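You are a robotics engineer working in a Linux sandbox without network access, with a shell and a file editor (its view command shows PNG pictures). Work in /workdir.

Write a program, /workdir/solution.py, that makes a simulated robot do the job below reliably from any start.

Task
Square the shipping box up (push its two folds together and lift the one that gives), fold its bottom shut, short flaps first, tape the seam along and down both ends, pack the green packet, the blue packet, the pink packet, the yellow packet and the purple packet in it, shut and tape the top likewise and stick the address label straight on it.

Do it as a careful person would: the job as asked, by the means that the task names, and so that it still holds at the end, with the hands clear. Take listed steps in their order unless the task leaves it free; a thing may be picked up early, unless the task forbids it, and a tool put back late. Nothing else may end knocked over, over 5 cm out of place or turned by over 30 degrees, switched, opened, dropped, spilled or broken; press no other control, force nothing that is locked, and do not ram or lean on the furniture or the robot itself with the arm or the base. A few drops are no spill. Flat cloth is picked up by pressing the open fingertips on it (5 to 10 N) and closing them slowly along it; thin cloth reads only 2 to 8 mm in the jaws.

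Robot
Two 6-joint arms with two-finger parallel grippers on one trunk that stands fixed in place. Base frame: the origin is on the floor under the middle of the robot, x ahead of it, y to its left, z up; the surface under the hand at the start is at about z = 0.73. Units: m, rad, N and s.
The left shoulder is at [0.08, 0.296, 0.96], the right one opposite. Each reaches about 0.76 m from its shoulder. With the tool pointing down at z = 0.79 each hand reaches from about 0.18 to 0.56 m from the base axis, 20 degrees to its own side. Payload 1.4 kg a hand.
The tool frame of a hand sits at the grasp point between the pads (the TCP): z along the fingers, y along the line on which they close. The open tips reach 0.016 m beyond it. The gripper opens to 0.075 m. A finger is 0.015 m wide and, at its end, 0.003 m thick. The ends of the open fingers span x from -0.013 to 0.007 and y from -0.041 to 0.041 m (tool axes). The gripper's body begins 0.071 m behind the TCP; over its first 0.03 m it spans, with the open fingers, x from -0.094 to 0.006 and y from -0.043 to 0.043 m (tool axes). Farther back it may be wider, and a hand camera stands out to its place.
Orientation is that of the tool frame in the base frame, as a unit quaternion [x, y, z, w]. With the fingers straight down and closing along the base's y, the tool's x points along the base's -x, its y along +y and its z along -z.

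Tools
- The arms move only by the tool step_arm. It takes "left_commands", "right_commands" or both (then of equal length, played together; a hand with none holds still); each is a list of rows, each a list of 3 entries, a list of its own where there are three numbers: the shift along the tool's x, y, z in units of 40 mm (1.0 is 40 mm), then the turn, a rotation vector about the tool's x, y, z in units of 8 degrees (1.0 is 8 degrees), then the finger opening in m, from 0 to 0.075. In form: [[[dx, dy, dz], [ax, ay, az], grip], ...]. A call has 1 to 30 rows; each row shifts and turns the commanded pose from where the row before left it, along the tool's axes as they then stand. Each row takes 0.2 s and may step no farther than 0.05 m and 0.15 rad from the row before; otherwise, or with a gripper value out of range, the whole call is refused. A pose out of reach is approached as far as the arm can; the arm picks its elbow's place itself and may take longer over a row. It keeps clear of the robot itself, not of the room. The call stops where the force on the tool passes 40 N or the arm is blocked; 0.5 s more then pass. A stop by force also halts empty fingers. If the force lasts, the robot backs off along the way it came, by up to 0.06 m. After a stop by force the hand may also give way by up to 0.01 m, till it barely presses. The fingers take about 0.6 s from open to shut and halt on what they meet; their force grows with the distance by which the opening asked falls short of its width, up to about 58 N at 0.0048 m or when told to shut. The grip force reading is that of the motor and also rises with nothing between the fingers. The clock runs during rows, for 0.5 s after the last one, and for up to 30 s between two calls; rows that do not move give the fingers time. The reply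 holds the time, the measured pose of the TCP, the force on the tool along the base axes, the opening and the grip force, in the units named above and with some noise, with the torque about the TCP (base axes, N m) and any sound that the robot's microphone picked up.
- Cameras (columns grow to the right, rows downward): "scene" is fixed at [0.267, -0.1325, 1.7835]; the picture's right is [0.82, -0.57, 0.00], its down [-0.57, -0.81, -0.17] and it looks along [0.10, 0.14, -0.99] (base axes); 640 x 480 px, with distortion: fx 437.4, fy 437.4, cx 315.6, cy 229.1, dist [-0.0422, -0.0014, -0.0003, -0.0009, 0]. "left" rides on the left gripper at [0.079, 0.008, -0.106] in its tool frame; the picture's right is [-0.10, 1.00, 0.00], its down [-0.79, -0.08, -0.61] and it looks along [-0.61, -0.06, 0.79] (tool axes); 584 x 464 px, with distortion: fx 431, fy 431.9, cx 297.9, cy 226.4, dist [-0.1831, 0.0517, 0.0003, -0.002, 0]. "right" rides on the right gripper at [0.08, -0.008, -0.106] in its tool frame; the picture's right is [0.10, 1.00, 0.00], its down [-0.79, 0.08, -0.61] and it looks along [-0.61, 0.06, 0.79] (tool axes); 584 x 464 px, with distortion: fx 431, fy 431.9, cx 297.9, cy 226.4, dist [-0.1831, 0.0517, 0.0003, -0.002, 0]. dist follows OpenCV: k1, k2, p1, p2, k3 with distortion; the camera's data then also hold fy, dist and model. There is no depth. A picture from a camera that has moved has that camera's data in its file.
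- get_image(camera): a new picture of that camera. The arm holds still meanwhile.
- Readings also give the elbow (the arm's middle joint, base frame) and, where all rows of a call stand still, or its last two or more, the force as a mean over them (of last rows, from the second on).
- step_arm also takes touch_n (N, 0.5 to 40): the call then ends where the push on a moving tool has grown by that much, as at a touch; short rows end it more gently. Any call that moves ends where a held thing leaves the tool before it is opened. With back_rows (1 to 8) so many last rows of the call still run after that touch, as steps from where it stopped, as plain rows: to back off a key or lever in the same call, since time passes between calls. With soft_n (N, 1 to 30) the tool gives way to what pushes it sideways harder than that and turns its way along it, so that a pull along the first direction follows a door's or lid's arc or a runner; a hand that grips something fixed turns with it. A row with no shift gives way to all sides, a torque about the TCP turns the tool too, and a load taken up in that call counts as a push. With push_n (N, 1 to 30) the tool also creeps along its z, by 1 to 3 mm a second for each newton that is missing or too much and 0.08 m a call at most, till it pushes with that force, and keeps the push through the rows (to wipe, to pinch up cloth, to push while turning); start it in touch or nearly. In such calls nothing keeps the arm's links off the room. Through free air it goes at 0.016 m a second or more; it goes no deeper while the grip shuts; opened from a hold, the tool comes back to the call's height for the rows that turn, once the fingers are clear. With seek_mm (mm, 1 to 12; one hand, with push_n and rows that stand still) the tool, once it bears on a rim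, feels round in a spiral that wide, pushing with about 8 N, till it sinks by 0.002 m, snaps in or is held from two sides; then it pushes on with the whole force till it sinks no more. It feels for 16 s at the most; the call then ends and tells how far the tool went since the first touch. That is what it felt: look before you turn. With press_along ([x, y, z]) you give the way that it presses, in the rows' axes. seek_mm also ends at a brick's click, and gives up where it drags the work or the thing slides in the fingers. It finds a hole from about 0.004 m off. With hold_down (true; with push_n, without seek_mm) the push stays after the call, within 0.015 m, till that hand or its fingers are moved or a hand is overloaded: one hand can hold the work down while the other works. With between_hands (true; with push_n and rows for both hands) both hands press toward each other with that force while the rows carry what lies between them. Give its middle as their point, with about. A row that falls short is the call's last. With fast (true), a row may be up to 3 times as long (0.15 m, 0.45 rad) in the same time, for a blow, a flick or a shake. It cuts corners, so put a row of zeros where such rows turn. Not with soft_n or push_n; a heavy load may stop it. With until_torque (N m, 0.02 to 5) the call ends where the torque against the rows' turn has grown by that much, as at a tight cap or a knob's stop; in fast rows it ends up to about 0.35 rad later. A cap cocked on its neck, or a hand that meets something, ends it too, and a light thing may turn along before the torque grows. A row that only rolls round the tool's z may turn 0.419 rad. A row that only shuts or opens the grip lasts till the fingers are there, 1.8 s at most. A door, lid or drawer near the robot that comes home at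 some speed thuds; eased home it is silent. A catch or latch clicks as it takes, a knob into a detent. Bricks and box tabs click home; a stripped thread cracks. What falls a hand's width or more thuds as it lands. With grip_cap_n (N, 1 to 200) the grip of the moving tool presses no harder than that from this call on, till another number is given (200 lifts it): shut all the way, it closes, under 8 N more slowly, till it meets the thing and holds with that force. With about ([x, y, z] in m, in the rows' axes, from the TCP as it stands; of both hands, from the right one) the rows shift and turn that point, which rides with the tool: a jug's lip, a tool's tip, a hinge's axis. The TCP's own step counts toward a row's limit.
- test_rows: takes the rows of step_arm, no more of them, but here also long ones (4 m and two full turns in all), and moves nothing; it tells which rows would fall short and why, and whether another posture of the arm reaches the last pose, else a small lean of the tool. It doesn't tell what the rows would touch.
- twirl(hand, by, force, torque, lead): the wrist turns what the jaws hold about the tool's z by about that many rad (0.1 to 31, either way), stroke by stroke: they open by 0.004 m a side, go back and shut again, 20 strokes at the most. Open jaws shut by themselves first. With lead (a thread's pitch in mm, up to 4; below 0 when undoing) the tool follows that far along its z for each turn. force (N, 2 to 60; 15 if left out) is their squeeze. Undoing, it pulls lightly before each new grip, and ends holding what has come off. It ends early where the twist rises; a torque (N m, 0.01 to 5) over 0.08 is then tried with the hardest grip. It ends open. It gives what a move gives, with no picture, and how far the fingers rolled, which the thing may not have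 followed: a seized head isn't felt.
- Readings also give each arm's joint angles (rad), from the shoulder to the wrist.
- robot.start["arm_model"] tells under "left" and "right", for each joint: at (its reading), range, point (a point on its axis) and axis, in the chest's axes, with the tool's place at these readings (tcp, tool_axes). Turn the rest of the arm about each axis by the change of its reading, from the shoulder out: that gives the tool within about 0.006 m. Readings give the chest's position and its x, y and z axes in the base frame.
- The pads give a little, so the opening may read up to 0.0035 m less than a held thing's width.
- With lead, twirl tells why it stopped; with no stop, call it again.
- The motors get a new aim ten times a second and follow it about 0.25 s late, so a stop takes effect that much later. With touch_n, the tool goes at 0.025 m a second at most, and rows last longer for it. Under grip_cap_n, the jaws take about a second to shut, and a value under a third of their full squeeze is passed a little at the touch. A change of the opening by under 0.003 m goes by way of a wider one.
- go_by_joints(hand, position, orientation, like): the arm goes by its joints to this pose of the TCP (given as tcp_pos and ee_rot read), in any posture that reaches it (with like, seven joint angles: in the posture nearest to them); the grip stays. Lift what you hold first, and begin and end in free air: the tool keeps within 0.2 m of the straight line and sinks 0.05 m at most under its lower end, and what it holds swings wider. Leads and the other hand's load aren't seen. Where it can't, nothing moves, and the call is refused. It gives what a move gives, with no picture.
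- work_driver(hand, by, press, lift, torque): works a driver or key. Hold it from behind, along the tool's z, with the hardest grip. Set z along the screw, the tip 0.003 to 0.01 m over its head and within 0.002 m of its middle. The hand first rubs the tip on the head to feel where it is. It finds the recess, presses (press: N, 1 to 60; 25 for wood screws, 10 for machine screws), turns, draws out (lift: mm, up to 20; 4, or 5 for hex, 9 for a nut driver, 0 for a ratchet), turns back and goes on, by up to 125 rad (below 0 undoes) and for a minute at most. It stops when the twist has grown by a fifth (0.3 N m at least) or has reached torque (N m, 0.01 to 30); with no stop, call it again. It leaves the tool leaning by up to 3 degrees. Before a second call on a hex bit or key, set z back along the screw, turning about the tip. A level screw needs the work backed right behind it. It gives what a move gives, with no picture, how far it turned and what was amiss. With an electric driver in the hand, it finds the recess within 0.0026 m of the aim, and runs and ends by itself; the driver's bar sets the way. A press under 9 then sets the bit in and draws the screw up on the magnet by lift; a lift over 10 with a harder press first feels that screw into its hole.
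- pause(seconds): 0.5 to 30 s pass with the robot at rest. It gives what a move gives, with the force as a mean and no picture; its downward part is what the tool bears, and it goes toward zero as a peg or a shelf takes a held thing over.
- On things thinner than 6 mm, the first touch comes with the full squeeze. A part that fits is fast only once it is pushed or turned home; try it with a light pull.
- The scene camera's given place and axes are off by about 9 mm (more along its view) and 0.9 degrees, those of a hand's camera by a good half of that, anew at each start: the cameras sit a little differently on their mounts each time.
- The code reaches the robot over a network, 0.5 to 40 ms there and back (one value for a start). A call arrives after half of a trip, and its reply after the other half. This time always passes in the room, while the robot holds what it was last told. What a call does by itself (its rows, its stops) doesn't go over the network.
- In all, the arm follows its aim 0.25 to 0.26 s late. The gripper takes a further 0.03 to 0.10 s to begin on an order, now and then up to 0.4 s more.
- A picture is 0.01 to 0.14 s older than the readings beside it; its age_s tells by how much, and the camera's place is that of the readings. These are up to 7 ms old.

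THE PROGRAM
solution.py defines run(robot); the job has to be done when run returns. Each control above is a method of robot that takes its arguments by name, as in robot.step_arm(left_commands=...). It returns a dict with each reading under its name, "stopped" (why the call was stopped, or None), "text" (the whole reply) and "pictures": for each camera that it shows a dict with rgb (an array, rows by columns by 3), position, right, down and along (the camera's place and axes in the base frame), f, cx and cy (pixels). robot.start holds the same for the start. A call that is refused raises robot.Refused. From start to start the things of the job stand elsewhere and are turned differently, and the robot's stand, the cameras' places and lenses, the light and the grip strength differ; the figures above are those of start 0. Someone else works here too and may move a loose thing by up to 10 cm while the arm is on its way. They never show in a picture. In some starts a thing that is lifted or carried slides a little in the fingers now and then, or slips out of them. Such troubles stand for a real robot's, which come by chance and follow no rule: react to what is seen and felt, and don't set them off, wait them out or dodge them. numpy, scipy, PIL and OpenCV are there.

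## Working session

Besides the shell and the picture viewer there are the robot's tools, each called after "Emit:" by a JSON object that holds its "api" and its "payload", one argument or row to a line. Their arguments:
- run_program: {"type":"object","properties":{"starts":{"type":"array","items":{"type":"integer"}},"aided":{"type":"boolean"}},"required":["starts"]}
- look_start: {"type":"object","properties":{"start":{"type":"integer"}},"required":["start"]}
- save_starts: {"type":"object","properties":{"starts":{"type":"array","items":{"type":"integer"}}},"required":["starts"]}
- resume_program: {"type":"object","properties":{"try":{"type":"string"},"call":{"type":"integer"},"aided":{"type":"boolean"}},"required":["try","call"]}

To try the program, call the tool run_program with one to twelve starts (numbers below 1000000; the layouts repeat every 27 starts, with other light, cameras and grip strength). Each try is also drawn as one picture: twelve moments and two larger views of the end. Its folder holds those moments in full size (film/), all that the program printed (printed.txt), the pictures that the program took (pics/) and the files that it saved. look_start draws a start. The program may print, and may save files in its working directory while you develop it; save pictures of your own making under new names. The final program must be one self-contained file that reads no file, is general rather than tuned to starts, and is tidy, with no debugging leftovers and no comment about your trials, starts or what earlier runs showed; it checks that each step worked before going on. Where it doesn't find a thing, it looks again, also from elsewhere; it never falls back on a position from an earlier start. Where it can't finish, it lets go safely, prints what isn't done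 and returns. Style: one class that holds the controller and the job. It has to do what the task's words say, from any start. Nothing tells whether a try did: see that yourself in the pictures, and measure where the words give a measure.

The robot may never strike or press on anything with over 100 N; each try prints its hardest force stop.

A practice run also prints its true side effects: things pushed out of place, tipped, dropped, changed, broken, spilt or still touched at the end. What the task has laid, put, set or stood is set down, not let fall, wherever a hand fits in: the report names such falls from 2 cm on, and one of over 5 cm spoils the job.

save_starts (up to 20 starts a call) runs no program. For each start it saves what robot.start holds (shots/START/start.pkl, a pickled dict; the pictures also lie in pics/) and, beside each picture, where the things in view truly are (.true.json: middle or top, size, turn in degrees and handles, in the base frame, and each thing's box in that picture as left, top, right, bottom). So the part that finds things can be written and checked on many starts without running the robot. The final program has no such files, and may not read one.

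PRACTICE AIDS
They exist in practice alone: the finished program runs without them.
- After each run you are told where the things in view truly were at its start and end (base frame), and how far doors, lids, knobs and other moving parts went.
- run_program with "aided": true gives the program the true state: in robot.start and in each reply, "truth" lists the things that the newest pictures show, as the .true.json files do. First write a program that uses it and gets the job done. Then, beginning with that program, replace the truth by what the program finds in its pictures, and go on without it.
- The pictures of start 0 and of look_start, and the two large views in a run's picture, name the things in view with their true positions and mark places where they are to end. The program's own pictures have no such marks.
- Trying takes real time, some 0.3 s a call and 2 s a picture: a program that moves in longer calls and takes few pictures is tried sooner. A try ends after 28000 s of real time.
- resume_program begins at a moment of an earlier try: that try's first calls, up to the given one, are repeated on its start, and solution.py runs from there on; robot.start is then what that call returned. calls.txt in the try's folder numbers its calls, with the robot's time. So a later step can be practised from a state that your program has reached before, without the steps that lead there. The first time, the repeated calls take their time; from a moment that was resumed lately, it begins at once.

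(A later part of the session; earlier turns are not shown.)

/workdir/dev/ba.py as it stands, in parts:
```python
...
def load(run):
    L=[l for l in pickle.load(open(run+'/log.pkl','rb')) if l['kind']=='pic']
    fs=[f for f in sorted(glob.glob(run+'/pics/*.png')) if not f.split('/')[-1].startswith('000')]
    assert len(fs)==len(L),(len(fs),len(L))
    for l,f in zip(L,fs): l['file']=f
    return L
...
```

```bash
cd /workdir; cat dev/harness.py dev/core.py dev/mk.py dev/dry.py; for e in 13 14 17 19 20 21; do echo "#### e$e"; cat dev/e$e.py; done
```

```text
# ======================= development harness =======================
import pickle, time, base64, zlib, traceback, copy
np.set_printoptions(precision=4,suppress=True,linewidth=200)
DEV=[]; DRY=False
class Spy:
    def __init__(s,robot,dev): s.r=robot; s.start=robot.start; s.Refused=robot.Refused; s.dev=dev
    def __getattr__(s,name):
        def call(**kw):
            r=getattr(s.r,name)(**kw); s.dev.heard(name,kw,r); return r
        return call
class Dev(BoxPacker):
    SKIP=('robot','state','records','out','T')
    def __init__(s,robot,saved=None):
        DEV[:]=[s]; s.records=[]; s.out=open('log.txt','w'); s.T={}; s.calls=0; s.tag=''
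        if saved and 'calls' in saved:
            s.adrift=set(); s.random=np.random.default_rng(0); s.box=None; s.things={}; s.packed={}; s.cargo={h:np.zeros((0,5)) for h in HANDS}
            s.robot=Spy(robot,s); s.state=robot.start if 'left_tcp_pos' in robot.start else saved['state']
            s.__dict__.update({k:(Box(*v[1:]) if isinstance(v,tuple) and len(v) and isinstance(v[0],str) and v[0]=='Box' else v) for k,v in saved.items() if k not in s.SKIP})
        else:
            BoxPacker.__init__(s,Spy(robot,s))
            if saved: s.__dict__.update(saved)
        s.see(robot.start)
    def plain(s,keys): return {k:(('Box',)+tuple(v) if isinstance(v,Box) else copy.copy(v)) for k,v in s.__dict__.items() if k in keys}
    def see(s,r):
        for t in r.get('truth') or []: s.T[t['name'].replace('shipping box ','')]=dict(t,call=s.calls)
    def say(s,*a):
        print('#%d'%s.calls,*a,file=s.out,flush=True)
    def heard(s,name,kw,r):
        s.calls+=1; s.see(r)
        s.records.append(dict(n=s.calls,name=name,kw=kw,aim=copy.deepcopy(s.aim),goal=copy.deepcopy(s.goal),load=dict(s.load),push=dict(s.push),lead=dict(s.lead),more=s.plain(('grip','things','packed','gun','held','cargo','box','adrift')),reply={k:v for k,v in r.items() if k!='pictures'}))
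        if 'left_tcp_pos' in r and name!='test_rows':
            s.state=r; o='%.1f'%r['clock']
            for h in HANDS:
                if h+'_commands' in kw or kw.get('hand')==h:
                    p,R=s.pose(h); g,G=s.target(h)
                    o+=' |%s %s e%s %.1fd F%s g%.1f/%.0f'%(h[0],p.round(3),((p-g)*1000).round(1),np.degrees(np.linalg.norm(turn_of(R@G.T))),s.effort(h).round(1),r[h+'_finger_gap']*1000,r[h+'_finger_force'])
            extra=[l for l in r['text'].split('\n') if not l.startswith(('clock','left_','right_','chest','left joints','right joints','stops so far'))]
            s.say(o,r['stopped'] or '',' '.join(extra))
    def look(s,name):
        v=BoxPacker.look(s,name)
        cv2.imwrite('v%04d_%s.png'%(s.calls,name),v['rgb'][:,:,::-1])
        s.records[-1]['view']={k:x for k,x in v.items() if k!='rgb'}; v['n']=s.calls
        return v
    def tell(s,*cams):
        for c in cams or ('scene',): s.look(c)
        b=s.T.get('shipping box')
        if b: s.say('BOX',b['centre'],'yaw',b['yaw'],'tilt',b['tilt'],'' if b['call']==s.calls else 'OLD',' '.join('%s=%.0f'%(k.replace(' bottom flap','B').replace(' top flap','T').replace(' wall','W'),t['now']) for k,t in sorted(s.T.items()) if 'now' in t and t['call']>s.calls-3))
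    def mark(s,name):
        d={k:(('Box',)+tuple(v) if isinstance(v,Box) else v) for k,v in s.__dict__.items() if k not in s.SKIP}; d['state']={k:v for k,v in s.state.items() if k!='pictures'}
        pickle.dump(d,open('ck_%s.pkl'%name,'wb')); s.say('MARK',name)
def run(robot):
    saved=None
    if SAVED:
        saved=pickle.loads(zlib.decompress(base64.b64decode(SAVED)))
        if 'calls' not in saved: saved=saved.get(tuple(np.round(robot.start['pictures']['scene']['position'],3)))
    d=Dev(robot,saved)
    try: main(d)
    except Exception: print(traceback.format_exc()[-900:]); d.say(traceback.format_exc())
    finally:
        d.mark('end'); pickle.dump(d.records,open('rec.pkl','wb'))
def vantage(d,hand,P,dirn,r,up=None):
    dirn=unit(dirn); mp,mr=d.mount[hand]; best=None
    for a in range(0,360,15):
        C=axes(dirn,X if abs(dirn[0])<0.9 else Y)@about(Z,a); R=C@mr.T; p=P-dirn*r-R@mp
        q=d.inverse(hand,p,R)
        if d.slack(q)<0.05: continue
        m=d.slack(q)+ (R[2,0]*0.2)
        if p[2]>0.8 and (best is None or m>best[0]): best=(m,p,R)
    return best and best[1:]
def true_blocks(d,skip=()):
    B={}
    for k,t in d.T.items():
        if k.endswith('packet') or k in('address label',): B[k]=(np.array(t['centre']),about(Z,t['yaw']),np.array(t['size'])/2)
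    l=d.T['address label']; R=about(Z,l['yaw']+90); B['feeder']=(np.array(l['centre'])+R@[0.026,0,-0.0375],R,np.array([0.06,0.06,0.0375]))
    g=d.T.get('red tape gun') or dict(centre=[0.474,0.409,0.759],yaw=10); R=about(Z,g['yaw']); c=np.array(g['centre'])
    B['handle']=(c+R@[-0.093,-0.017,0],R,np.array([0.062,0.018,0.016])); B['head']=(c+R@[0.06,0,0],R,np.array([0.094,0.0625,0.029]))
    return {k:v for k,v in B.items() if k not in skip}
TABLE_BLOCK=(np.array([0.5,0,TABLE-0.5]),np.eye(3),np.array([2,2,0.5]))
def tool(lean_x,lean_y,y=Y,frame=np.eye(3)):
    """fingers pointing down, leaning toward +x and +y by so many degrees"""
    return frame@axes([np.tan(np.radians(lean_x)),np.tan(np.radians(lean_y)),-1],np.array(y,float))
def tip(p,R,g=None,f=(0,0,0)): return Way(np.array(p)-R[:,2]*0.015,R,g,np.array(f,float))
def box_frame(d):
    b=d.T['shipping box']; c=np.array(b['centre']); F=about(Z,b['yaw']+90); c[2]=TABLE
    return c,F
def theta(d):
    t=max((d.T[k] for k in('left wall','right wall') if k in d.T),key=lambda t:t['call']); return t['now']
def gun_axes(t,a):
    a=np.radians(a); u=-Z*np.cos(a)+t*np.sin(a); v=-Z*np.sin(a)-t*np.cos(a); return np.column_stack([u,v,np.cross(u,v)])
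def gun_truth(d):
    g=d.T.get('red tape gun') or dict(centre=[0.474,0.409,0.759],yaw=10)
    return np.array(g['centre']),about(Z,g['yaw'])
WALLS=('left','right','front','back')
def fit_truth(T,last=None):
    """Box from truth entries"""
    sk=[t['now'] if k!='back wall' else 180-t['now'] for k,t in T.items() if k.endswith(' wall')]
    sk=np.mean(sk) if sk else last.skew
    fl=np.zeros((2,4)) if last is None else last.flaps.copy()
    for e,en in enumerate(('bottom','top')):
        for i,w in enumerate(WALLS):
            if f'{w} {en} flap' in T: fl[e,i]=T[f'{w} {en} flap']['now']
    P=BoxPacker.panels(Box(np.zeros(3),np.eye(3),sk,fl)); A=[];B=[]
    for i,w in enumerate(WALLS):
        k='shipping box' if w=='front' else w+' wall'
        if k in T: A.append(P[i][0]); B.append(T[k]['centre'])
        for e,en in enumerate(('bottom','top')):
            t=T.get(f'{w} {en} flap')
            if t: c,R,h=P[4+4*e+i]; A+=[c,c-R[:,1]*h[1]]; B+=[t['centre'],t['pivot']]
    A,B=np.array(A),np.array(B)
    a,b=A.mean(0),B.mean(0); U,_,Vt=np.linalg.svd((B-b).T@(A-a)); R=U@np.diag([1,1,np.linalg.det(U@Vt)])@Vt
    return Box(b-R@a,R,sk,fl),np.abs((A-a)@R.T+b-B).max()
def true_box(d,look=('scene',),quiet=False):
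    for c in look: d.look(c)
    if DRY and getattr(d,'box',None): return d.box
    n=max(t['call'] for k,t in d.T.items() if 'flap' in k)
    d.box,e=fit_truth({k:t for k,t in d.T.items() if t['call']==n},getattr(d,'box',None))
    b=d.box
    if not quiet: d.say('BOX',b.centre.round(3),'a',b.rot[:,0].round(2),'h',b.rot[:,2].round(2),'skew %.1f'%b.skew,b.flaps.round().astype(int).tolist(),'err %.1f'%(e*1000))
    return b
def gap_tips(d):
    (p,R),(q,S)=d.pose('left'),d.pose('right'); return np.linalg.norm(p+R[:,2]*0.015-q-S[:,2]*0.015)
def true_things(d):
    B=true_blocks(d); d.things={k:[v] for k,v in B.items() if k not in('handle','head')}; d.set_gun(*gun_truth(d))
def show(d,name,c): d.say(name,'%.2f'%c.score,None if c.values is None else c.values.round(3)); assert c.score>0.3,name; return c

def start_truth(d):
    d.swing(left=PARK,right=PARK); d.look('scene')
    if 'red tape gun' not in d.T and not DRY:
        d.swing(left=d.posture('left',*vantage(d,'left',np.array([0.48,0.45,0.76]),np.array([0.5,0,-1]),0.33))); d.look('left'); assert 'red tape gun' in d.T; d.look('scene')
    true_things(d); return true_box(d,())

def slips(d):
    b=true_box(d,()); o=[]
    for h in HANDS:
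        c,R,_=min(d.panels(b)[:4],key=lambda p:abs((d.tips(h)-p[0])@p[1][:,2])); o.append(((d.tips(h)-c)@R*1000).round(0))
    d.say('   tips on walls',*o)
def where(d):
    c,G=d.gun_pose(); m,F=d.seam(); p=d.roller()
    d.say('   roller',(p*1000).round(1),'force',(F.T@d.effort('left',c+G@ROLLER-d.pose('left')[0])).round(1),'tilt %.0f'%np.degrees(np.arcsin(G[:,0]@F[:,0])))
def _find_packet(d,n):
    t=d.T[n+' packet']
    if DRY and n in d.things: return d.things[n][0][:2]
    if DRY: a,b,z,y=SLOTS[n]; t=dict(centre=d.inside(a,b+0.05*(n=='green'),z+PACKETS[n][2]/2),yaw=y+heading(d.seam()[1][:,0]))
    d.things[n]=[(np.array(t['centre']),about(Z,t['yaw']),np.array(PACKETS[n])/2)]; return d.things[n][0][:2]
def _note(d,n):
    t=d.T[n+' packet']; b=true_box(d,(),True); m,F=d.seam()
    d.say('   ',n,((np.array(t['centre'])-np.r_[m[:2],FLOOR])@F*1000).round(0),'yaw %.0f tilt'%(t['yaw']-heading(F[:,0])),t.get('tilt'),'box',b.centre.round(3),'' if t['call']==d.calls else 'OLD')
Dev.find_packet=_find_packet; Dev.note=_note
def astraddle(d):
    b=true_box(d,(),True); m,F=d.seam(); p,R=d.pose('right'); g=d.state['right_finger_gap']
    d.say('   flaps',b.flaps[d.upper_end()].round(),[((p+R@[0.004,s*g/2,0.015]-m)@F*1000).round(0) for s in(1,-1)])
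def sheet(d,*cams):
    for c in cams: d.look(c)
    t=d.T['address label']; m,F=d.seam(); d.say('    label',t['centre'],((t['centre']-m)@F*1000).round(0),'size',t['size'],'yaw',t['yaw'],'tilt',t['tilt'],t['foot_top_z'],'' if t['call']==d.calls else 'OLD','tips',d.tips('right').round(3))
import glob,sys,pickle,json,types
import numpy as np
np.set_printoptions(precision=4,suppress=True,linewidth=200)
exec(compile(''.join(open(f).read() for f in sorted(glob.glob('/workdir/src/*.py'))),'solution','exec'))
def offline(i=0):
    s=pickle.load(open(f'/workdir/shots/{i}/start.pkl','rb'))
    return BoxPacker(types.SimpleNamespace(start=s))
def truth(i):
    T={}
    for c in ['scene','left','right']:
        for t in json.load(open(f'/workdir/shots/{i}/pics/000_{c}.true.json'))['things']: T[t['name'].replace('shipping box ','')]=t
    return T
def imread(f): return cv2.imread(f)[:,:,::-1].copy()
def imwrite(f,a): cv2.imwrite(f,np.ascontiguousarray(a[:,:,::-1]) if a.ndim==3 else a)
def draw(b,view,img,pts,col=(0,255,0),s=1,closed=False,n=10):
    pts=np.array(pts,float)
    if closed: pts=np.vstack([pts,pts[:1]])
    for a,c in zip(pts,pts[1:]):
        px=b.project(view,a+(c-a)*np.linspace(0,1,n)[:,None])
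        for u,v in zip(px,px[1:]):
            if u[0]>-90 and v[0]>-90: cv2.line(img,tuple(np.round(((u+.5)*s-.5)*16).astype(int)),tuple(np.round(((v+.5)*s-.5)*16).astype(int)),col,1,cv2.LINE_AA,4)
def ortho(b,view,z,x0=0.15,x1=0.8,y0=-0.3,y1=0.6,res=0.001):
    xs=np.arange(x1,x0,-res);ys=np.arange(y1,y0,-res)
    px=b.project(view,np.stack([*np.meshgrid(xs,ys,indexing='ij'),np.full((len(xs),len(ys)),z)],-1)).astype('f')
    return cv2.remap(view['rgb'],px[...,0],px[...,1],cv2.INTER_CUBIC)
def load_run(R,ck='end'):
    """controller with the run's calibration, its records and its views by call number"""
    st=int(R.rstrip('/').split('start')[-1].split('_')[0])
    b=offline(st%27); b.__dict__.update(pickle.load(open(f'{R}/ck_{ck}.pkl','rb')))
    rec=pickle.load(open(f'{R}/rec.pkl','rb')); V={}
    for r in rec:
        if 'view' in r:
            v=dict(r['view'],n=r['n']); v['rgb']=imread('%s/v%04d_%s.png'%(R,r['n'],v['name'])); v['truth']={t['name'].replace('shipping box ',''):t for t in r['reply'].get('truth') or []}; v['rec']=r; V[r['n']]=v
    return b,rec,V
def plane_view(b,view,o,u,v,ur,vr,res=0.0005,grid=0.02,gain=1.0):
    us=np.arange(ur[0],ur[1],res); vs=np.arange(vr[1],vr[0],-res)
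    px=b.project(view,o+us[None,:,None]*u+vs[:,None,None]*v).astype('f')
    im=cv2.remap(view['rgb'],px[...,0],px[...,1],cv2.INTER_CUBIC)
    if gain!=1: im=(255*(im/255.)**(1/gain)).astype('u1')
    if grid:
        ov=im.copy()
        for g in np.arange(np.ceil(ur[0]/grid),ur[1]/grid)*grid:
            x=int(round((g-ur[0])/res)); cv2.line(ov,(x,0),(x,len(im)),(0,255,255)); cv2.putText(im,'%d'%round(g*1000),(x+1,10),0,0.33,(255,255,0))
        for g in np.arange(np.ceil(vr[0]/grid),vr[1]/grid)*grid:
            y=int(round((vr[1]-g)/res)); cv2.line(ov,(0,y),(im.shape[1],y),(0,255,255)); cv2.putText(im,'%d'%round(g*1000),(1,y-1),0,0.33,(255,255,0))
        im=cv2.addWeighted(im,0.75,ov,0.25,0)
    return im
def kabsch(A,B):
    a,b=A.mean(0),B.mean(0); U,_,Vt=np.linalg.svd((B-b).T@(A-a)); R=U@np.diag([1,1,np.linalg.det(U@Vt)])@Vt; return R,b-R@a
#!/usr/bin/env python3
"""mk.py exp.py [checkpoint.pkl | cal | runs/X@call]"""
import sys,glob,pickle,base64,zlib,os
import numpy as np
src=''.join(open(f).read() for f in sorted(glob.glob('/workdir/src/*.py')))
saved=''
if len(sys.argv)>2:
    a=sys.argv[2]
    if '@' in a:
        R,n=a.split('@'); n=int(n); cks=[pickle.load(open(f,'rb')) for f in glob.glob(R+'/ck_*.pkl')]
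        d=min((c for c in cks if c['calls']>=n),key=lambda c:c['calls'])
        rec=[r for r in pickle.load(open(R+'/rec.pkl','rb')) if r['n']<=n]; r=rec[-1]; assert r['n']==n
        d.update({k:r[k] for k in('aim','goal','load','push','lead')}); d.update(r.get('more',{})); d['calls']=n
        d['state']=[x for x in rec if 'left_tcp_pos' in x['reply'] and x['name']!='test_rows'][-1]['reply']
        if 'more' not in r:
            for h in('left','right'): d['grip'][h]=[x['kw'][h+'_commands'][-1][2] for x in rec if h+'_commands' in x['kw']][-1]
        raw=pickle.dumps(d)
    else: raw=open('/workdir/dev/cal.pkl' if a=='cal' else a,'rb').read()
    saved=base64.b64encode(zlib.compress(raw)).decode()
    d=pickle.loads(raw)
    if 'calls' in d: print('resume at call',d['calls'])
open('/workdir/solution.py','w').write(src+open('/workdir/dev/harness.py').read()+open(sys.argv[1]).read()+'\nSAVED=%r\n'%saved)
compile(open('/workdir/solution.py').read(),'s','exec')
#!/usr/bin/env python3
"""dry.py start : run solution.py against an ideal fake robot (reach checks only)"""
import sys,os,pickle,json,types,tempfile
import numpy as np
st=int(sys.argv[1])
src=open('/workdir/solution.py').read(); G={}; exec(compile(src,'solution.py','exec'),G)
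start=pickle.load(open(f'/workdir/shots/{st}/start.pkl','rb'))
T=[]
for c in ['scene','left','right']: T+=json.load(open(f'/workdir/shots/{st}/pics/000_{c}.true.json'))['things']
start['truth']=T
class Fake:
    Refused=Exception
    def __init__(s): s.start=dict(start); s.t=0; 'resume' in sys.argv and s.start.pop('left_tcp_pos')
    def reply(s):
        d=G['DEV'][0]; r=dict(start); r.pop('truth'); r['text']=''; r['stopped']=None; r['clock']=s.t
        for h in ('left','right'):
            q=np.zeros(7); q[G['JOINTS']]=d.goal[h]; r[h+'_joint angles']=list(q); r[h+'_finger_gap']=max(d.grip[h],0.003)
        return r
    def step_arm(s,**k):
        for h in ('left','right'):
            for row in k.get(h+'_commands',[]):
                m=3 if k.get('fast') else 1
                assert np.linalg.norm(row[0])*0.04<=0.05*m and np.radians(np.linalg.norm(row[1])*8)<=0.15*m,('row too long',row)
        s.t+=0.5+0.2*max(len(k.get(h+'_commands',[])) for h in ('left','right')); return s.reply()
    def go_by_joints(s,**k): return s.reply()
    def pause(s,seconds): s.t+=seconds; return s.reply()
    def get_image(s,camera): return dict(pictures={camera:start['pictures'][camera]},text='')
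os.makedirs('/tmp/dry',exist_ok=True); os.chdir('/tmp/dry')
f=Fake(); G['DRY']=True; G['run'](f); print('dry: %.0f s, %d calls'%(f.t,G['DEV'][0].calls))
#### e13
def main(d):
    b=start_truth(d)
    o,F=d.flat_frame(b); d.park_gun(o[1]+0.19)
    o0,F0=o+[-0.03,0.11,0],np.eye(3)
    d.slide_flat(o0,F0)
    if DRY: d.box=b._replace(centre=b.centre+o0-o)
    for h in (0.006,0.0075,0.0045,0.006):
        b=true_box(d)
        if d.square_once(h,np.array([0.38,0.18])) or DRY: break
    if DRY: d.box=d.set_on_table(Box(np.array([0.38,0.18,0]),about(Z,-1)@np.column_stack([Y,Z,X]),91,np.zeros((2,4))))
    b=true_box(d); d.mark('squared')
    st,c=d.plan_turn((0,1),(0.38,0.18),0,90,'right'); show(d,'l',c['left']); show(d,'r',c['right'])
    d.turn_box(st,c); b=true_box(d); d.mark('stood')
    d.steer_box(np.array([0.39,0.06]),25-heading(b.rot[:,0])); b=true_box(d); d.mark('yawed')
    d.fold_short(); true_box(d); d.mark('short')
    if DRY: d.box=d.with_flaps({0:90,1:90})
    d.set_held(d.gun_grasp(BACKWARD_LEAN,True))
    clear=np.vstack([d.body('left',d.inverse('left',*w[:2]),0.022) for w in d.tape_route(0,-25,-45)[:5]])
    d.load['left'],d.cargo['left']=None,np.zeros((0,5))
    d.fold_long(clear); true_box(d); d.mark('long')
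    if DRY: d.box=d.with_flaps({2:90,3:90})
    d.take_gun(BACKWARD_LEAN,True)
    r=d.tape_route(0,-25,-45,4)
    d.travel('left',d.posture('left',*r[0][:2]),speed=0.15); true_box(d,('scene','left','right')); d.mark('gun')
    tape1(d)
def where(d):
    c,G=d.gun_pose(); m,F=d.seam(); true_box(d,()); d.say('roller',(F.T@(c+G@ROLLER-m)*1000).round(1),'force',(F.T@d.effort('left',c+G@ROLLER-d.pose('left')[0])).round(1))
def tape1(d):
    r=d.tape_route(0,-25,-45,4); z=d.tape_route(0,-25,-45,0)
    d.move(0.025,left=[z[1],r[1]],wait=2); where(d); d.look('left')
    d.move(0.04,left=r[2]); where(d); d.look('left')
    d.move(0.03,left=r[3:5]); where(d); d.look('left'); d.look('scene')
    p,R=d.target('right'); d.move(0.06,right=Way(p+Z*0.02-R[:,2]*0.04,R))
    m,F=d.seam()
    v=vantage(d,'right',m-F[:,0]*0.06,F@np.array([0.45,1,-0.6]),0.3); d.travel('right',d.posture('right',*v)); d.look('right'); where(d)
    d.move(0.05,left=d.roller_way(0,0,-15,0,4)); where(d); d.look('right'); d.look('scene')
    d.move(0.05,left=r[5:7]); where(d); d.look('right'); d.look('scene'); d.mark('far')
    others=np.vstack([d.body('left',d.inverse('left',*w[:2])) for w in r[6:]])
    c=show(d,'hold',d.choose('right',lambda *a:[d.press_way(*a,0,0.03),d.press_way(*a,force=5)],[-0.08,20,42],[-0.02,55,80],others=[others]*2))
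    d.travel('right',c.path[0]); d.move(0.03,right=c.route[1])
    d.move(0.03,left=r[7:9]); where(d)
    d.move(0.03,left=r[9]); where(d); d.look('scene'); d.look('left'); d.mark('down')
    for a in (-35,-25,-15):
        d.move(0.03,left=d.roller_way(LENGTH/2+CARD,-TAIL,a,90,2)); where(d); d.look('left')
    d.move(0.03,left=d.roller_way(LENGTH/2+CARD+0.04,-TAIL,-15,90,0)); where(d); d.look('left'); d.look('scene')
#### e14
def main(d):
    b=true_box(d)
    st,c=d.plan_turn((0,1),(0.38,0.15),0,90,'left',spins=(60,120)); show(d,'l',c['left']); show(d,'r',c['right'])
    d.turn_box(st,c); b=true_box(d); d.mark('stood'); assert abs(b.skew-90)<10
    d.fold_short(140,12)
    if DRY: d.box=d.with_flaps({0:90,1:90})
    d.travel('left',PARK); b=true_box(d); d.mark('short')
    assert d.box.flaps[0,:2].min()>50
    d.steer_box(np.array([0.39,0.06]),25-heading(b.rot[:,0])); b=true_box(d); d.mark('yawed'); assert abs(heading(b.rot[:,0])-25)<10
    d.set_held(d.gun_grasp(BACKWARD_LEAN,True))
    clear=np.vstack([d.body('left',d.inverse('left',*w[:2]),0.022) for w in d.tape_route(0,-25,-45)[:5]])
    d.load['left'],d.cargo['left']=None,np.zeros((0,5))
    d.fold_long(clear); true_box(d); d.mark('long')
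    if DRY: d.box=d.with_flaps({2:90,3:90})
    assert d.box.flaps[0,2:].min()>70
    d.take_gun(BACKWARD_LEAN,True)
    true_box(d); r=d.tape_route(0,-25,-45,4)
    d.travel('left',d.posture('left',*r[0][:2]),speed=0.15); true_box(d,('scene','left','right')); d.mark('gun')
    tape1(d)
def where(d):
    c,G=d.gun_pose(); m,F=d.seam(); true_box(d,()); d.say('roller',(F.T@(c+G@ROLLER-m)*1000).round(1),'force',(F.T@d.effort('left',c+G@ROLLER-d.pose('left')[0])).round(1))
def tape1(d):
    r=d.tape_route(0,-25,-45,4); z=d.tape_route(0,-25,-45,0); E=LENGTH/2+CARD
    d.move(0.025,left=[z[1],r[1]],wait=2); where(d); d.look('left')
    d.move(0.04,left=r[2]); where(d); d.look('left')
    d.move(0.03,left=r[3:5]+[d.roller_way(-E+0.025,0,0,0,10)]); where(d); d.look('left'); d.look('scene')
    p,R=d.target('right'); d.move(0.06,right=[Way(p,R),Way(p+Z*0.02-R[:,2]*0.04,R)]); where(d)
    m,F=d.seam()
    v=vantage(d,'right',m-F[:,0]*0.06,F@np.array([0.6,1,-0.8]),0.3); d.travel('right',d.posture('right',*v)); d.look('right'); where(d)
    d.move(0.05,left=d.roller_way(0.02,0,0,0,10)); where(d); d.look('right'); d.look('scene')
    d.move(0.05,left=[d.roller_way(0.08,0,-10,0,8),r[6]]); where(d); d.look('right'); d.look('scene'); d.mark('far')
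    others=np.vstack([d.body('left',d.inverse('left',*w[:2])) for w in r[6:]]); m,F=d.seam()
    c=show(d,'hold',d.choose('right',lambda s,*a:[d.astride(m+F@[s,-0.025,0.03],*a),d.astride(m+F@[s,-0.025,0.002],*a,-Z*8)],[-0.06,30,42],[0.0,52,80],others=[others]*2))
    d.travel('right',c.path[0]); d.move(0.03,right=c.route[1])
    d.move(0.03,left=r[7:9]); where(d)
    d.move(0.03,left=r[9]); where(d); d.look('scene'); d.look('left'); d.mark('down')
    for a in (-35,-25,-15):
        d.move(0.03,left=d.roller_way(E,-TAIL,a,90,2)); where(d); d.look('left')
    d.move(0.03,left=d.roller_way(E+0.04,-TAIL,-15,90,0)); where(d); d.look('left'); d.look('scene')
#### e17
def roll(d,spot,swing,raised):
    best=max((d.plan_turn((2,3),spot,swing,90,drv,raised) for drv in HANDS*2),key=lambda p:min(c.score for c in p[1].values()))
    for h,c in best[1].items(): show(d,h,c)
    d.turn_box(*best); return true_box(d)
def main(d):
    true_box(d); d.lay_gun(*d.gun_rest)
    roll(d,(0.39,0.16),-8,0); d.mark('side')
    b=roll(d,(0.38,0.11),8,0.015); d.mark('upright'); assert b.rot[2,2]>0.99
    d.travel('right',PARK)
    d.steer_box(np.array([0.37,0.14]),80-heading(d.seam()[1][:,0])); true_box(d); d.mark('steered')
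    for hold in (5,10,20):
        d.fold_short(115,hold) if hold==5 else again(d,hold)
    true_box(d)
def again(d,hold):
    d.move(0.1,**{h:r[5:] for h,r in d.last.items()}); true_box(d,())
    d.state=d.robot.pause(seconds=hold); true_box(d,())
    d.move(0.1,**{h:[w._replace(push=np.zeros(3)) for w in r[-2:3:-1]] for h,r in d.last.items()}); true_box(d,())
Dev.SKIP+=('last',)
#### e19
def main(d):
    for n in PACKETS: d.things[n]=d.things.pop(n+' packet')
    R=about(Y,36); d.things['card']=[(np.array([0.71,0.1,TABLE])+R@[0.003,0,0.165],R,np.array([0.003,0.25,0.165]))]
    d.edges=(0.25,-0.29)
    true_box(d); d.steer_box(np.array([0.35,0.09]),80-heading(d.seam()[1][:,0])); d.travel('left',PARK); true_box(d)
    for n in PACKETS: d.pack(n); d.look('scene'); d.mark(n)
    d.travel('left',PARK); d.travel('right',PARK); true_box(d); d.mark('packed')
    for n in PACKETS: d.note(n)
    d.fold_short()
    if DRY: d.box=d.with_flaps({0:88,1:88})
    d.travel('right',PARK); true_box(d); assert d.box.flaps[1,:2].min()>80
    d.steer_box(np.array([0.39,0.06]),25-heading(d.seam()[1][:,0])); true_box(d); d.mark('yawed')
    d.fold_long(); true_box(d); d.mark('long2')
    if DRY: d.box=d.with_flaps({0:90,1:90,2:90,3:90})
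    assert d.box.flaps[1,2:].min()>80
    d.take_gun(BACKWARD_LEAN,True); d.tape_seam(); d.lay_gun(*d.gun_rest); d.travel('right',PARK); true_box(d); d.mark('taped2')
#### e20
def main(d):
    true_box(d); l=d.T['address label']; d.label=(np.array(l['centre']),about(Z,l['yaw']+90))
    d.steer_box(np.array([0.433,0.09]),30-heading(d.seam()[1][:,0])); true_box(d); d.mark('yawed')
    d.fold_long(); true_box(d); d.mark('long2')
    if DRY: d.box=d.with_flaps({0:90,1:90,2:90,3:90})
    assert d.box.flaps[1,2:].min()>80
    d.take_gun(BACKWARD_LEAN,True); astraddle(d); d.look('left')
    try: d.tape_seam()
    except Setback:
        if not DRY: raise
    d.lay_gun(*d.gun_rest); d.travel('right',PARK); true_box(d); d.mark('taped2')
    d.return_gun(); d.travel('left',PARK); true_box(d); d.mark('back')
    held=d.take_label(); d.mark('peeled')
    d.stick_label(*held); d.travel('left',PARK); sheet(d,'scene')
Dev.SKIP+=('last',)
#### e21
def main(d):
    true_box(d); middle,frame=d.seam(); roll=-90
    spot, free = middle + frame @ [0, 0.041, 0], LABEL[0] - PINCH
    def lay(angle, back=0.0, up=0.0, opening=0.0):
        point = spot + frame @ (X * (LABEL[0] / 2 - back) - about(Y, angle) @ X * free + Z * up)
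        return d.nip(point, frame, 40, roll, opening)
    def pat(a,up=0.001,b=0,op=0.04): return touch(spot+frame@[a,b,up],frame@leaning(-10,-10,0),op)
    def press(a,f=6,**k):
        d.move(0.1,left=pat(a,0.02,**k)); d.move(0.04,1,left=[pat(a,**k),d.bear_down('left',pat(a,**k),f)]); sheet(d)
    def lift(a,**k): d.move(0.06,left=[pat(a,**k),pat(a,0.025,**k)]); sheet(d)
    def dragtest(a,da,f):
        press(a,f); w=pat(a+da); d.move(0.03,1,left=d.bear_down('left',w,f)); d.say('DRAG',f); sheet(d); d.say('tips',((d.tips('left')-spot)@frame*1000).round()); lift(a+da)
    d.travel("right", d.posture("right", *lay(55, up=0.04)[:2]), speed=0.15); d.look('scene')
    d.move(0.04, right=[lay(a) for a in (55,40,25,8)]); sheet(d,'right')
    d.travel('left',d.posture('left',*pat(0.03,0.025)[:2]),0.04); d.look('left')
    press(0.03)
    d.move(0.05, 3, right=lay(8, opening=0.016)); sheet(d)
    d.move(0.05, right=[lay(8, 0.035, 0.0, 0.016),lay(8, 0.05, 0.05, 0.016)]); sheet(d,'right')
    d.travel('right',PARK); lift(0.03); d.look('left')
    for a in (0.0,-0.025,-0.045,0.045): press(a); lift(a)
    d.look('left'); d.mark('patted')
    dragtest(0,0.025,2); d.look('left')
    dragtest(0,-0.03,6); d.look('left')
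    press(0,12); d.state=d.robot.pause(seconds=4); lift(0)
    dragtest(0,0.03,4); d.look('left')
    d.travel('left',PARK)
    for h,P,dirn in (('right',middle+frame@[-END,0,-0.03],[1,0.7,-0.9]),('right',middle+frame@[END,0,-0.03],[-0.8,1,-0.9]),('left',middle+frame@[END,0,-0.03],[-0.8,-1,-0.9])):
        v=vantage(d,h,P,frame@np.array(dirn),0.26)
        if v:
            try: d.travel(h,d.posture(h,*v),OPEN); d.look(h); d.travel(h,PARK)
            except Setback as e: d.say(e)
        else: d.say('no vantage',h,dirn)
Dev.SKIP+=('last',)
```

```bash
cd /workdir; ls runs | tr '\n' ' '; cat dev/mont.py; cat dev/t_pick.py
```

```text
003_start2 004_start9 005_start16 005_start3 005_start9 006_start16 006_start2 006_start7 006_start9 007_start9 008_start9 009_start9 010_start9 011_start9 012_start9 013_start9 014_start9 015_start9 016_start9 017_start9 018_start9 019_start9 020_start9 021_start9 022_start9 023_start9 024_start9 025_start9 026_start9 027_start9 028_start9 029_start9 030_start9 031_start2 031_start9 032_start9 033_start2 033_start9 034_start2 034_start9 035_start9 036_start9 037_start9 038_start9 039_start9 040_start9 041_start9 042_start9 043_start9 044_start9 045_start9 046_start9 047_start9 048_start9 049_start9 050_start9 051_start9 import sys
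from PIL import Image, ImageDraw
def mont(files,out,cols=3,scale=1.0,crop=None):
    ims=[Image.open(f).convert('RGB') for f in files]
    if crop: ims=[i.crop(crop) for i in ims]
    w=int(max(i.width for i in ims)*scale);h=int(max(i.height for i in ims)*scale)
    cols=min(cols,len(ims))
    W=Image.new('RGB',(w*cols,h*((len(ims)+cols-1)//cols)))
    for k,im in enumerate(ims):
        im=im.resize((int(im.width*scale),int(im.height*scale)),Image.LANCZOS)
        ImageDraw.Draw(im).text((3,3),files[k].split('/')[-1],fill=(255,255,0))
        W.paste(im,((k%cols)*w,(k//cols)*h))
    W.save(out)
if __name__=='__main__':
    a=sys.argv[1:]; cols=int(a[0]); scale=float(a[1]); crop=None
    if ',' in a[2]: crop=tuple(map(int,a[2].split(','))); a=a[1:]
    mont(a[2:],'/workdir/v/m.png',cols,scale,crop)
exec(open('/workdir/dev/core.py').read())
NAMES=('green','blue','pink','yellow','purple')
def upright(b,x,y,phi): return b.set_on_table(Box(np.array([x,y,0]),about(Z,phi),90,np.array([[90.]*4,[0.]*4])))
def world(i):
    b=offline(0); T=truth(i); b.box=None
    for n in NAMES:
        t=T[n+' packet']; b.things[n]=[(np.array(t['centre']),about(Z,t['yaw']),np.array(t['size'])/2)]
    l=T['address label']; R=about(Z,l['yaw']+90); b.things['feeder']=[(np.array(l['centre'])+R@[0.026,0,-0.0375],R,np.array([0.06,0.06,0.0375]))]
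    x=max(T[n+' packet']['centre'][0] for n in NAMES)+0.045; R=about(Y,36)
    b.things['card']=[(np.array([x,0.1,TABLE])+R@[0.003,0,0.165],R,np.array([0.003,0.25,0.165]))]
    return b,T
if __name__=='__main__':
  dx,y,phi=eval(sys.argv[1])
  for i in range(27):
    b,T=world(i); o='%2d '%i
    if phi is not None: b.box=upright(b,max(0.31,T['shipping box']['centre'][0]+dx),max(y,T['address label']['centre'][1]+0.21),phi)
    for n in NAMES:
        c,R,h=b.things[n][0]
        ch,hand=max(((b.plan_pick(n,hand),hand) for hand in HANDS if SIDE[hand]*c[1]>-0.1),key=lambda p:p[0].score)
        o+=' %s%5.1f L%3.0f o%3.0f|'%(hand[0],ch.score,*ch.values[:2]); del b.things[n]
    print(o,flush=True)
```

```bash
cd /workdir; for r in runs/0[2345]*; do echo $r $(ls $r | grep -c _scene.png) $(ls $r | grep -c '_left.png') $(ls $r | grep -c '_right.png'); done; ls runs/006_start2; python3 - <<'E'
import json
T=json.load(open('/workdir/shots/9/pics/000_scene.true.json'))
for t in T['things']: print({k:v for k,v in t.items() if k!='box'})
print({k:v for k,v in T.items() if k!='things'})
E
```

```text
runs/020_start9 4 2 7
runs/021_start9 0 0 13
runs/022_start9 4 0 0
runs/023_start9 13 0 0
runs/024_start9 179 0 0
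runs/025_start9 66 0 0
runs/026_start9 0 0 0
runs/027_start9 47 0 0
runs/028_start9 42 0 0
runs/029_start9 2 0 0
runs/030_start9 34 1 0
runs/031_start2 1 0 0
runs/031_start9 5 0 0
runs/032_start9 1 0 0
runs/033_start2 2 1 0
runs/033_start9 2 0 0
runs/034_start2 2 1 0
runs/034_start9 3 0 0
runs/035_start9 6 0 0
runs/036_start9 4 0 0
runs/037_start9 5 0 0
runs/038_start9 2 0 0
runs/039_start9 2 0 0
runs/040_start9 7 4 4
runs/041_start9 4 4 4
runs/042_start9 3 1 1
runs/043_start9 5 0 0
runs/044_start9 4 0 0
runs/045_start9 3 0 0
runs/046_start9 4 0 0
runs/047_start9 3 0 0
runs/048_start9 11 0 0
runs/049_start9 2 0 0
runs/050_start9 8 4 14
runs/051_start9 2 7 3
calls.txt
ck_end.pkl
film.png
log.txt
printed.txt
rec.pkl
solution.py
v0002_scene.png
v0004_left.png
v0006_left.png
v0008_left.png
v0010_left.png
v0012_left.png
v0014_left.png
v0016_left.png
v0018_left.png
v0020_left.png
v0023_right.png
v0025_right.png
v0027_right.png
v0029_right.png
v0031_right.png
v0033_right.png
v0035_right.png
v0037_right.png
v0039_right.png
views.pkl
{'name': 'shipping box', 'centre': [0.415, 0.185, 0.732], 'size': [0.24, 0.101, 0.004], 'yaw': -90.0, 'tilt': 0, 'foot_top_z': [0.73, 0.733]}
{'name': 'green packet', 'centre': [0.61, 0.27, 0.746], 'size': [0.08, 0.05, 0.032], 'yaw': -87.0, 'tilt': 0, 'foot_top_z': [0.73, 0.762]}
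{'name': 'shipping box inside', 'top': [0.37, 0.185, 0.818], 'size': [0.228, 0.158], 'yaw': -90.0}
{'name': 'blue packet', 'centre': [0.61, 0.15, 0.745], 'size': [0.082, 0.052, 0.03], 'yaw': -92.0, 'tilt': 0, 'foot_top_z': [0.73, 0.76]}
{'name': 'pink packet', 'centre': [0.654, 0.033, 0.742], 'size': [0.068, 0.044, 0.024], 'yaw': -7.0, 'tilt': 0, 'foot_top_z': [0.73, 0.754]}
{'name': 'yellow packet', 'centre': [0.651, -0.132, 0.744], 'size': [0.075, 0.046, 0.028], 'yaw': -78.0, 'tilt': 0, 'foot_top_z': [0.73, 0.758]}
{'name': 'purple packet', 'centre': [0.391, -0.2, 0.742], 'size': [0.074, 0.05, 0.024], 'yaw': 75.0, 'tilt': 0, 'foot_top_z': [0.73, 0.754]}
{'name': 'address label', 'centre': [0.48, -0.2, 0.805], 'size': [0.076, 0.114, 0.0], 'yaw': -90.0, 'tilt': 0, 'foot_top_z': [0.804, 0.806]}
{'name': 'shipping box back bottom flap', 'centre': [0.321, 0.015, 0.742], 'handles': [[0.286, -0.024, 0.742]], 'moves': 'turns', 'axis': [0.0, -1.0, 0.0], 'pivot': [0.364, 0.015, 0.742], 'now': 0.0, 'shut_open': [90.0, 0.0]}
{'name': 'shipping box back wall', 'centre': [0.415, 0.015, 0.742], 'moves': 'turns', 'axis': [-1.0, 0.0, 0.0], 'pivot': [0.415, -0.105, 0.74], 'now': 178.0, 'shut_open': [90.0, 0.0]}
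{'name': 'shipping box left bottom flap', 'centre': [0.325, 0.22, 0.739], 'handles': [[0.29, 0.193, 0.74]], 'moves': 'turns', 'axis': [0.0, -1.0, 0.03], 'pivot': [0.368, 0.22, 0.739], 'now': 0.0, 'shut_open': [90.0, 0.0]}
{'name': 'shipping box back top flap', 'centre': [0.509, 0.015, 0.742], 'handles': [[0.544, 0.015, 0.742]], 'moves': 'turns', 'axis': [0.0, 1.0, 0.0], 'pivot': [0.466, 0.015, 0.742], 'now': 0.0, 'shut_open': [90.0, 0.0]}
{'name': 'label feeder', 'centre': [0.506, -0.2, 0.767], 'size': [0.12, 0.118, 0.075], 'yaw': -90.0, 'tilt': 0, 'foot_top_z': [0.73, 0.805]}
{'name': 'shipping box front bottom flap', 'centre': [0.321, 0.185, 0.732], 'handles': [[0.286, 0.224, 0.732]], 'moves': 'turns', 'axis': [0.0, 1.0, 0.0], 'pivot': [0.364, 0.185, 0.732], 'now': 0.0, 'shut_open': [90.0, 0.0]}
{'name': 'shipping box left wall', 'centre': [0.415, 0.22, 0.739], 'moves': 'turns', 'axis': [-1.0, 0.0, 0.0], 'pivot': [0.415, 0.135, 0.74], 'now': 2.0, 'shut_open': [90.0, 0.0]}
{'name': 'shipping box left top flap', 'centre': [0.505, 0.22, 0.739], 'handles': [[0.54, 0.22, 0.739]], 'moves': 'turns', 'axis': [0.0, 1.0, -0.03], 'pivot': [0.462, 0.22, 0.739], 'now': 0.0, 'shut_open': [90.0, 0.0]}
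{'time_s': 0.0}
```

```bash
cd /workdir; python3 dev/mont.py 3 1.0 $(ls runs/036_start9/*_scene.png | head -3) $(ls runs/043_start9/*_scene.png | head -3) $(ls runs/048_start9/*_scene.png | sed -n '7p;9p') $(ls runs/051_start9/*_scene.png | tail -1)
```

```text
(no output)
```

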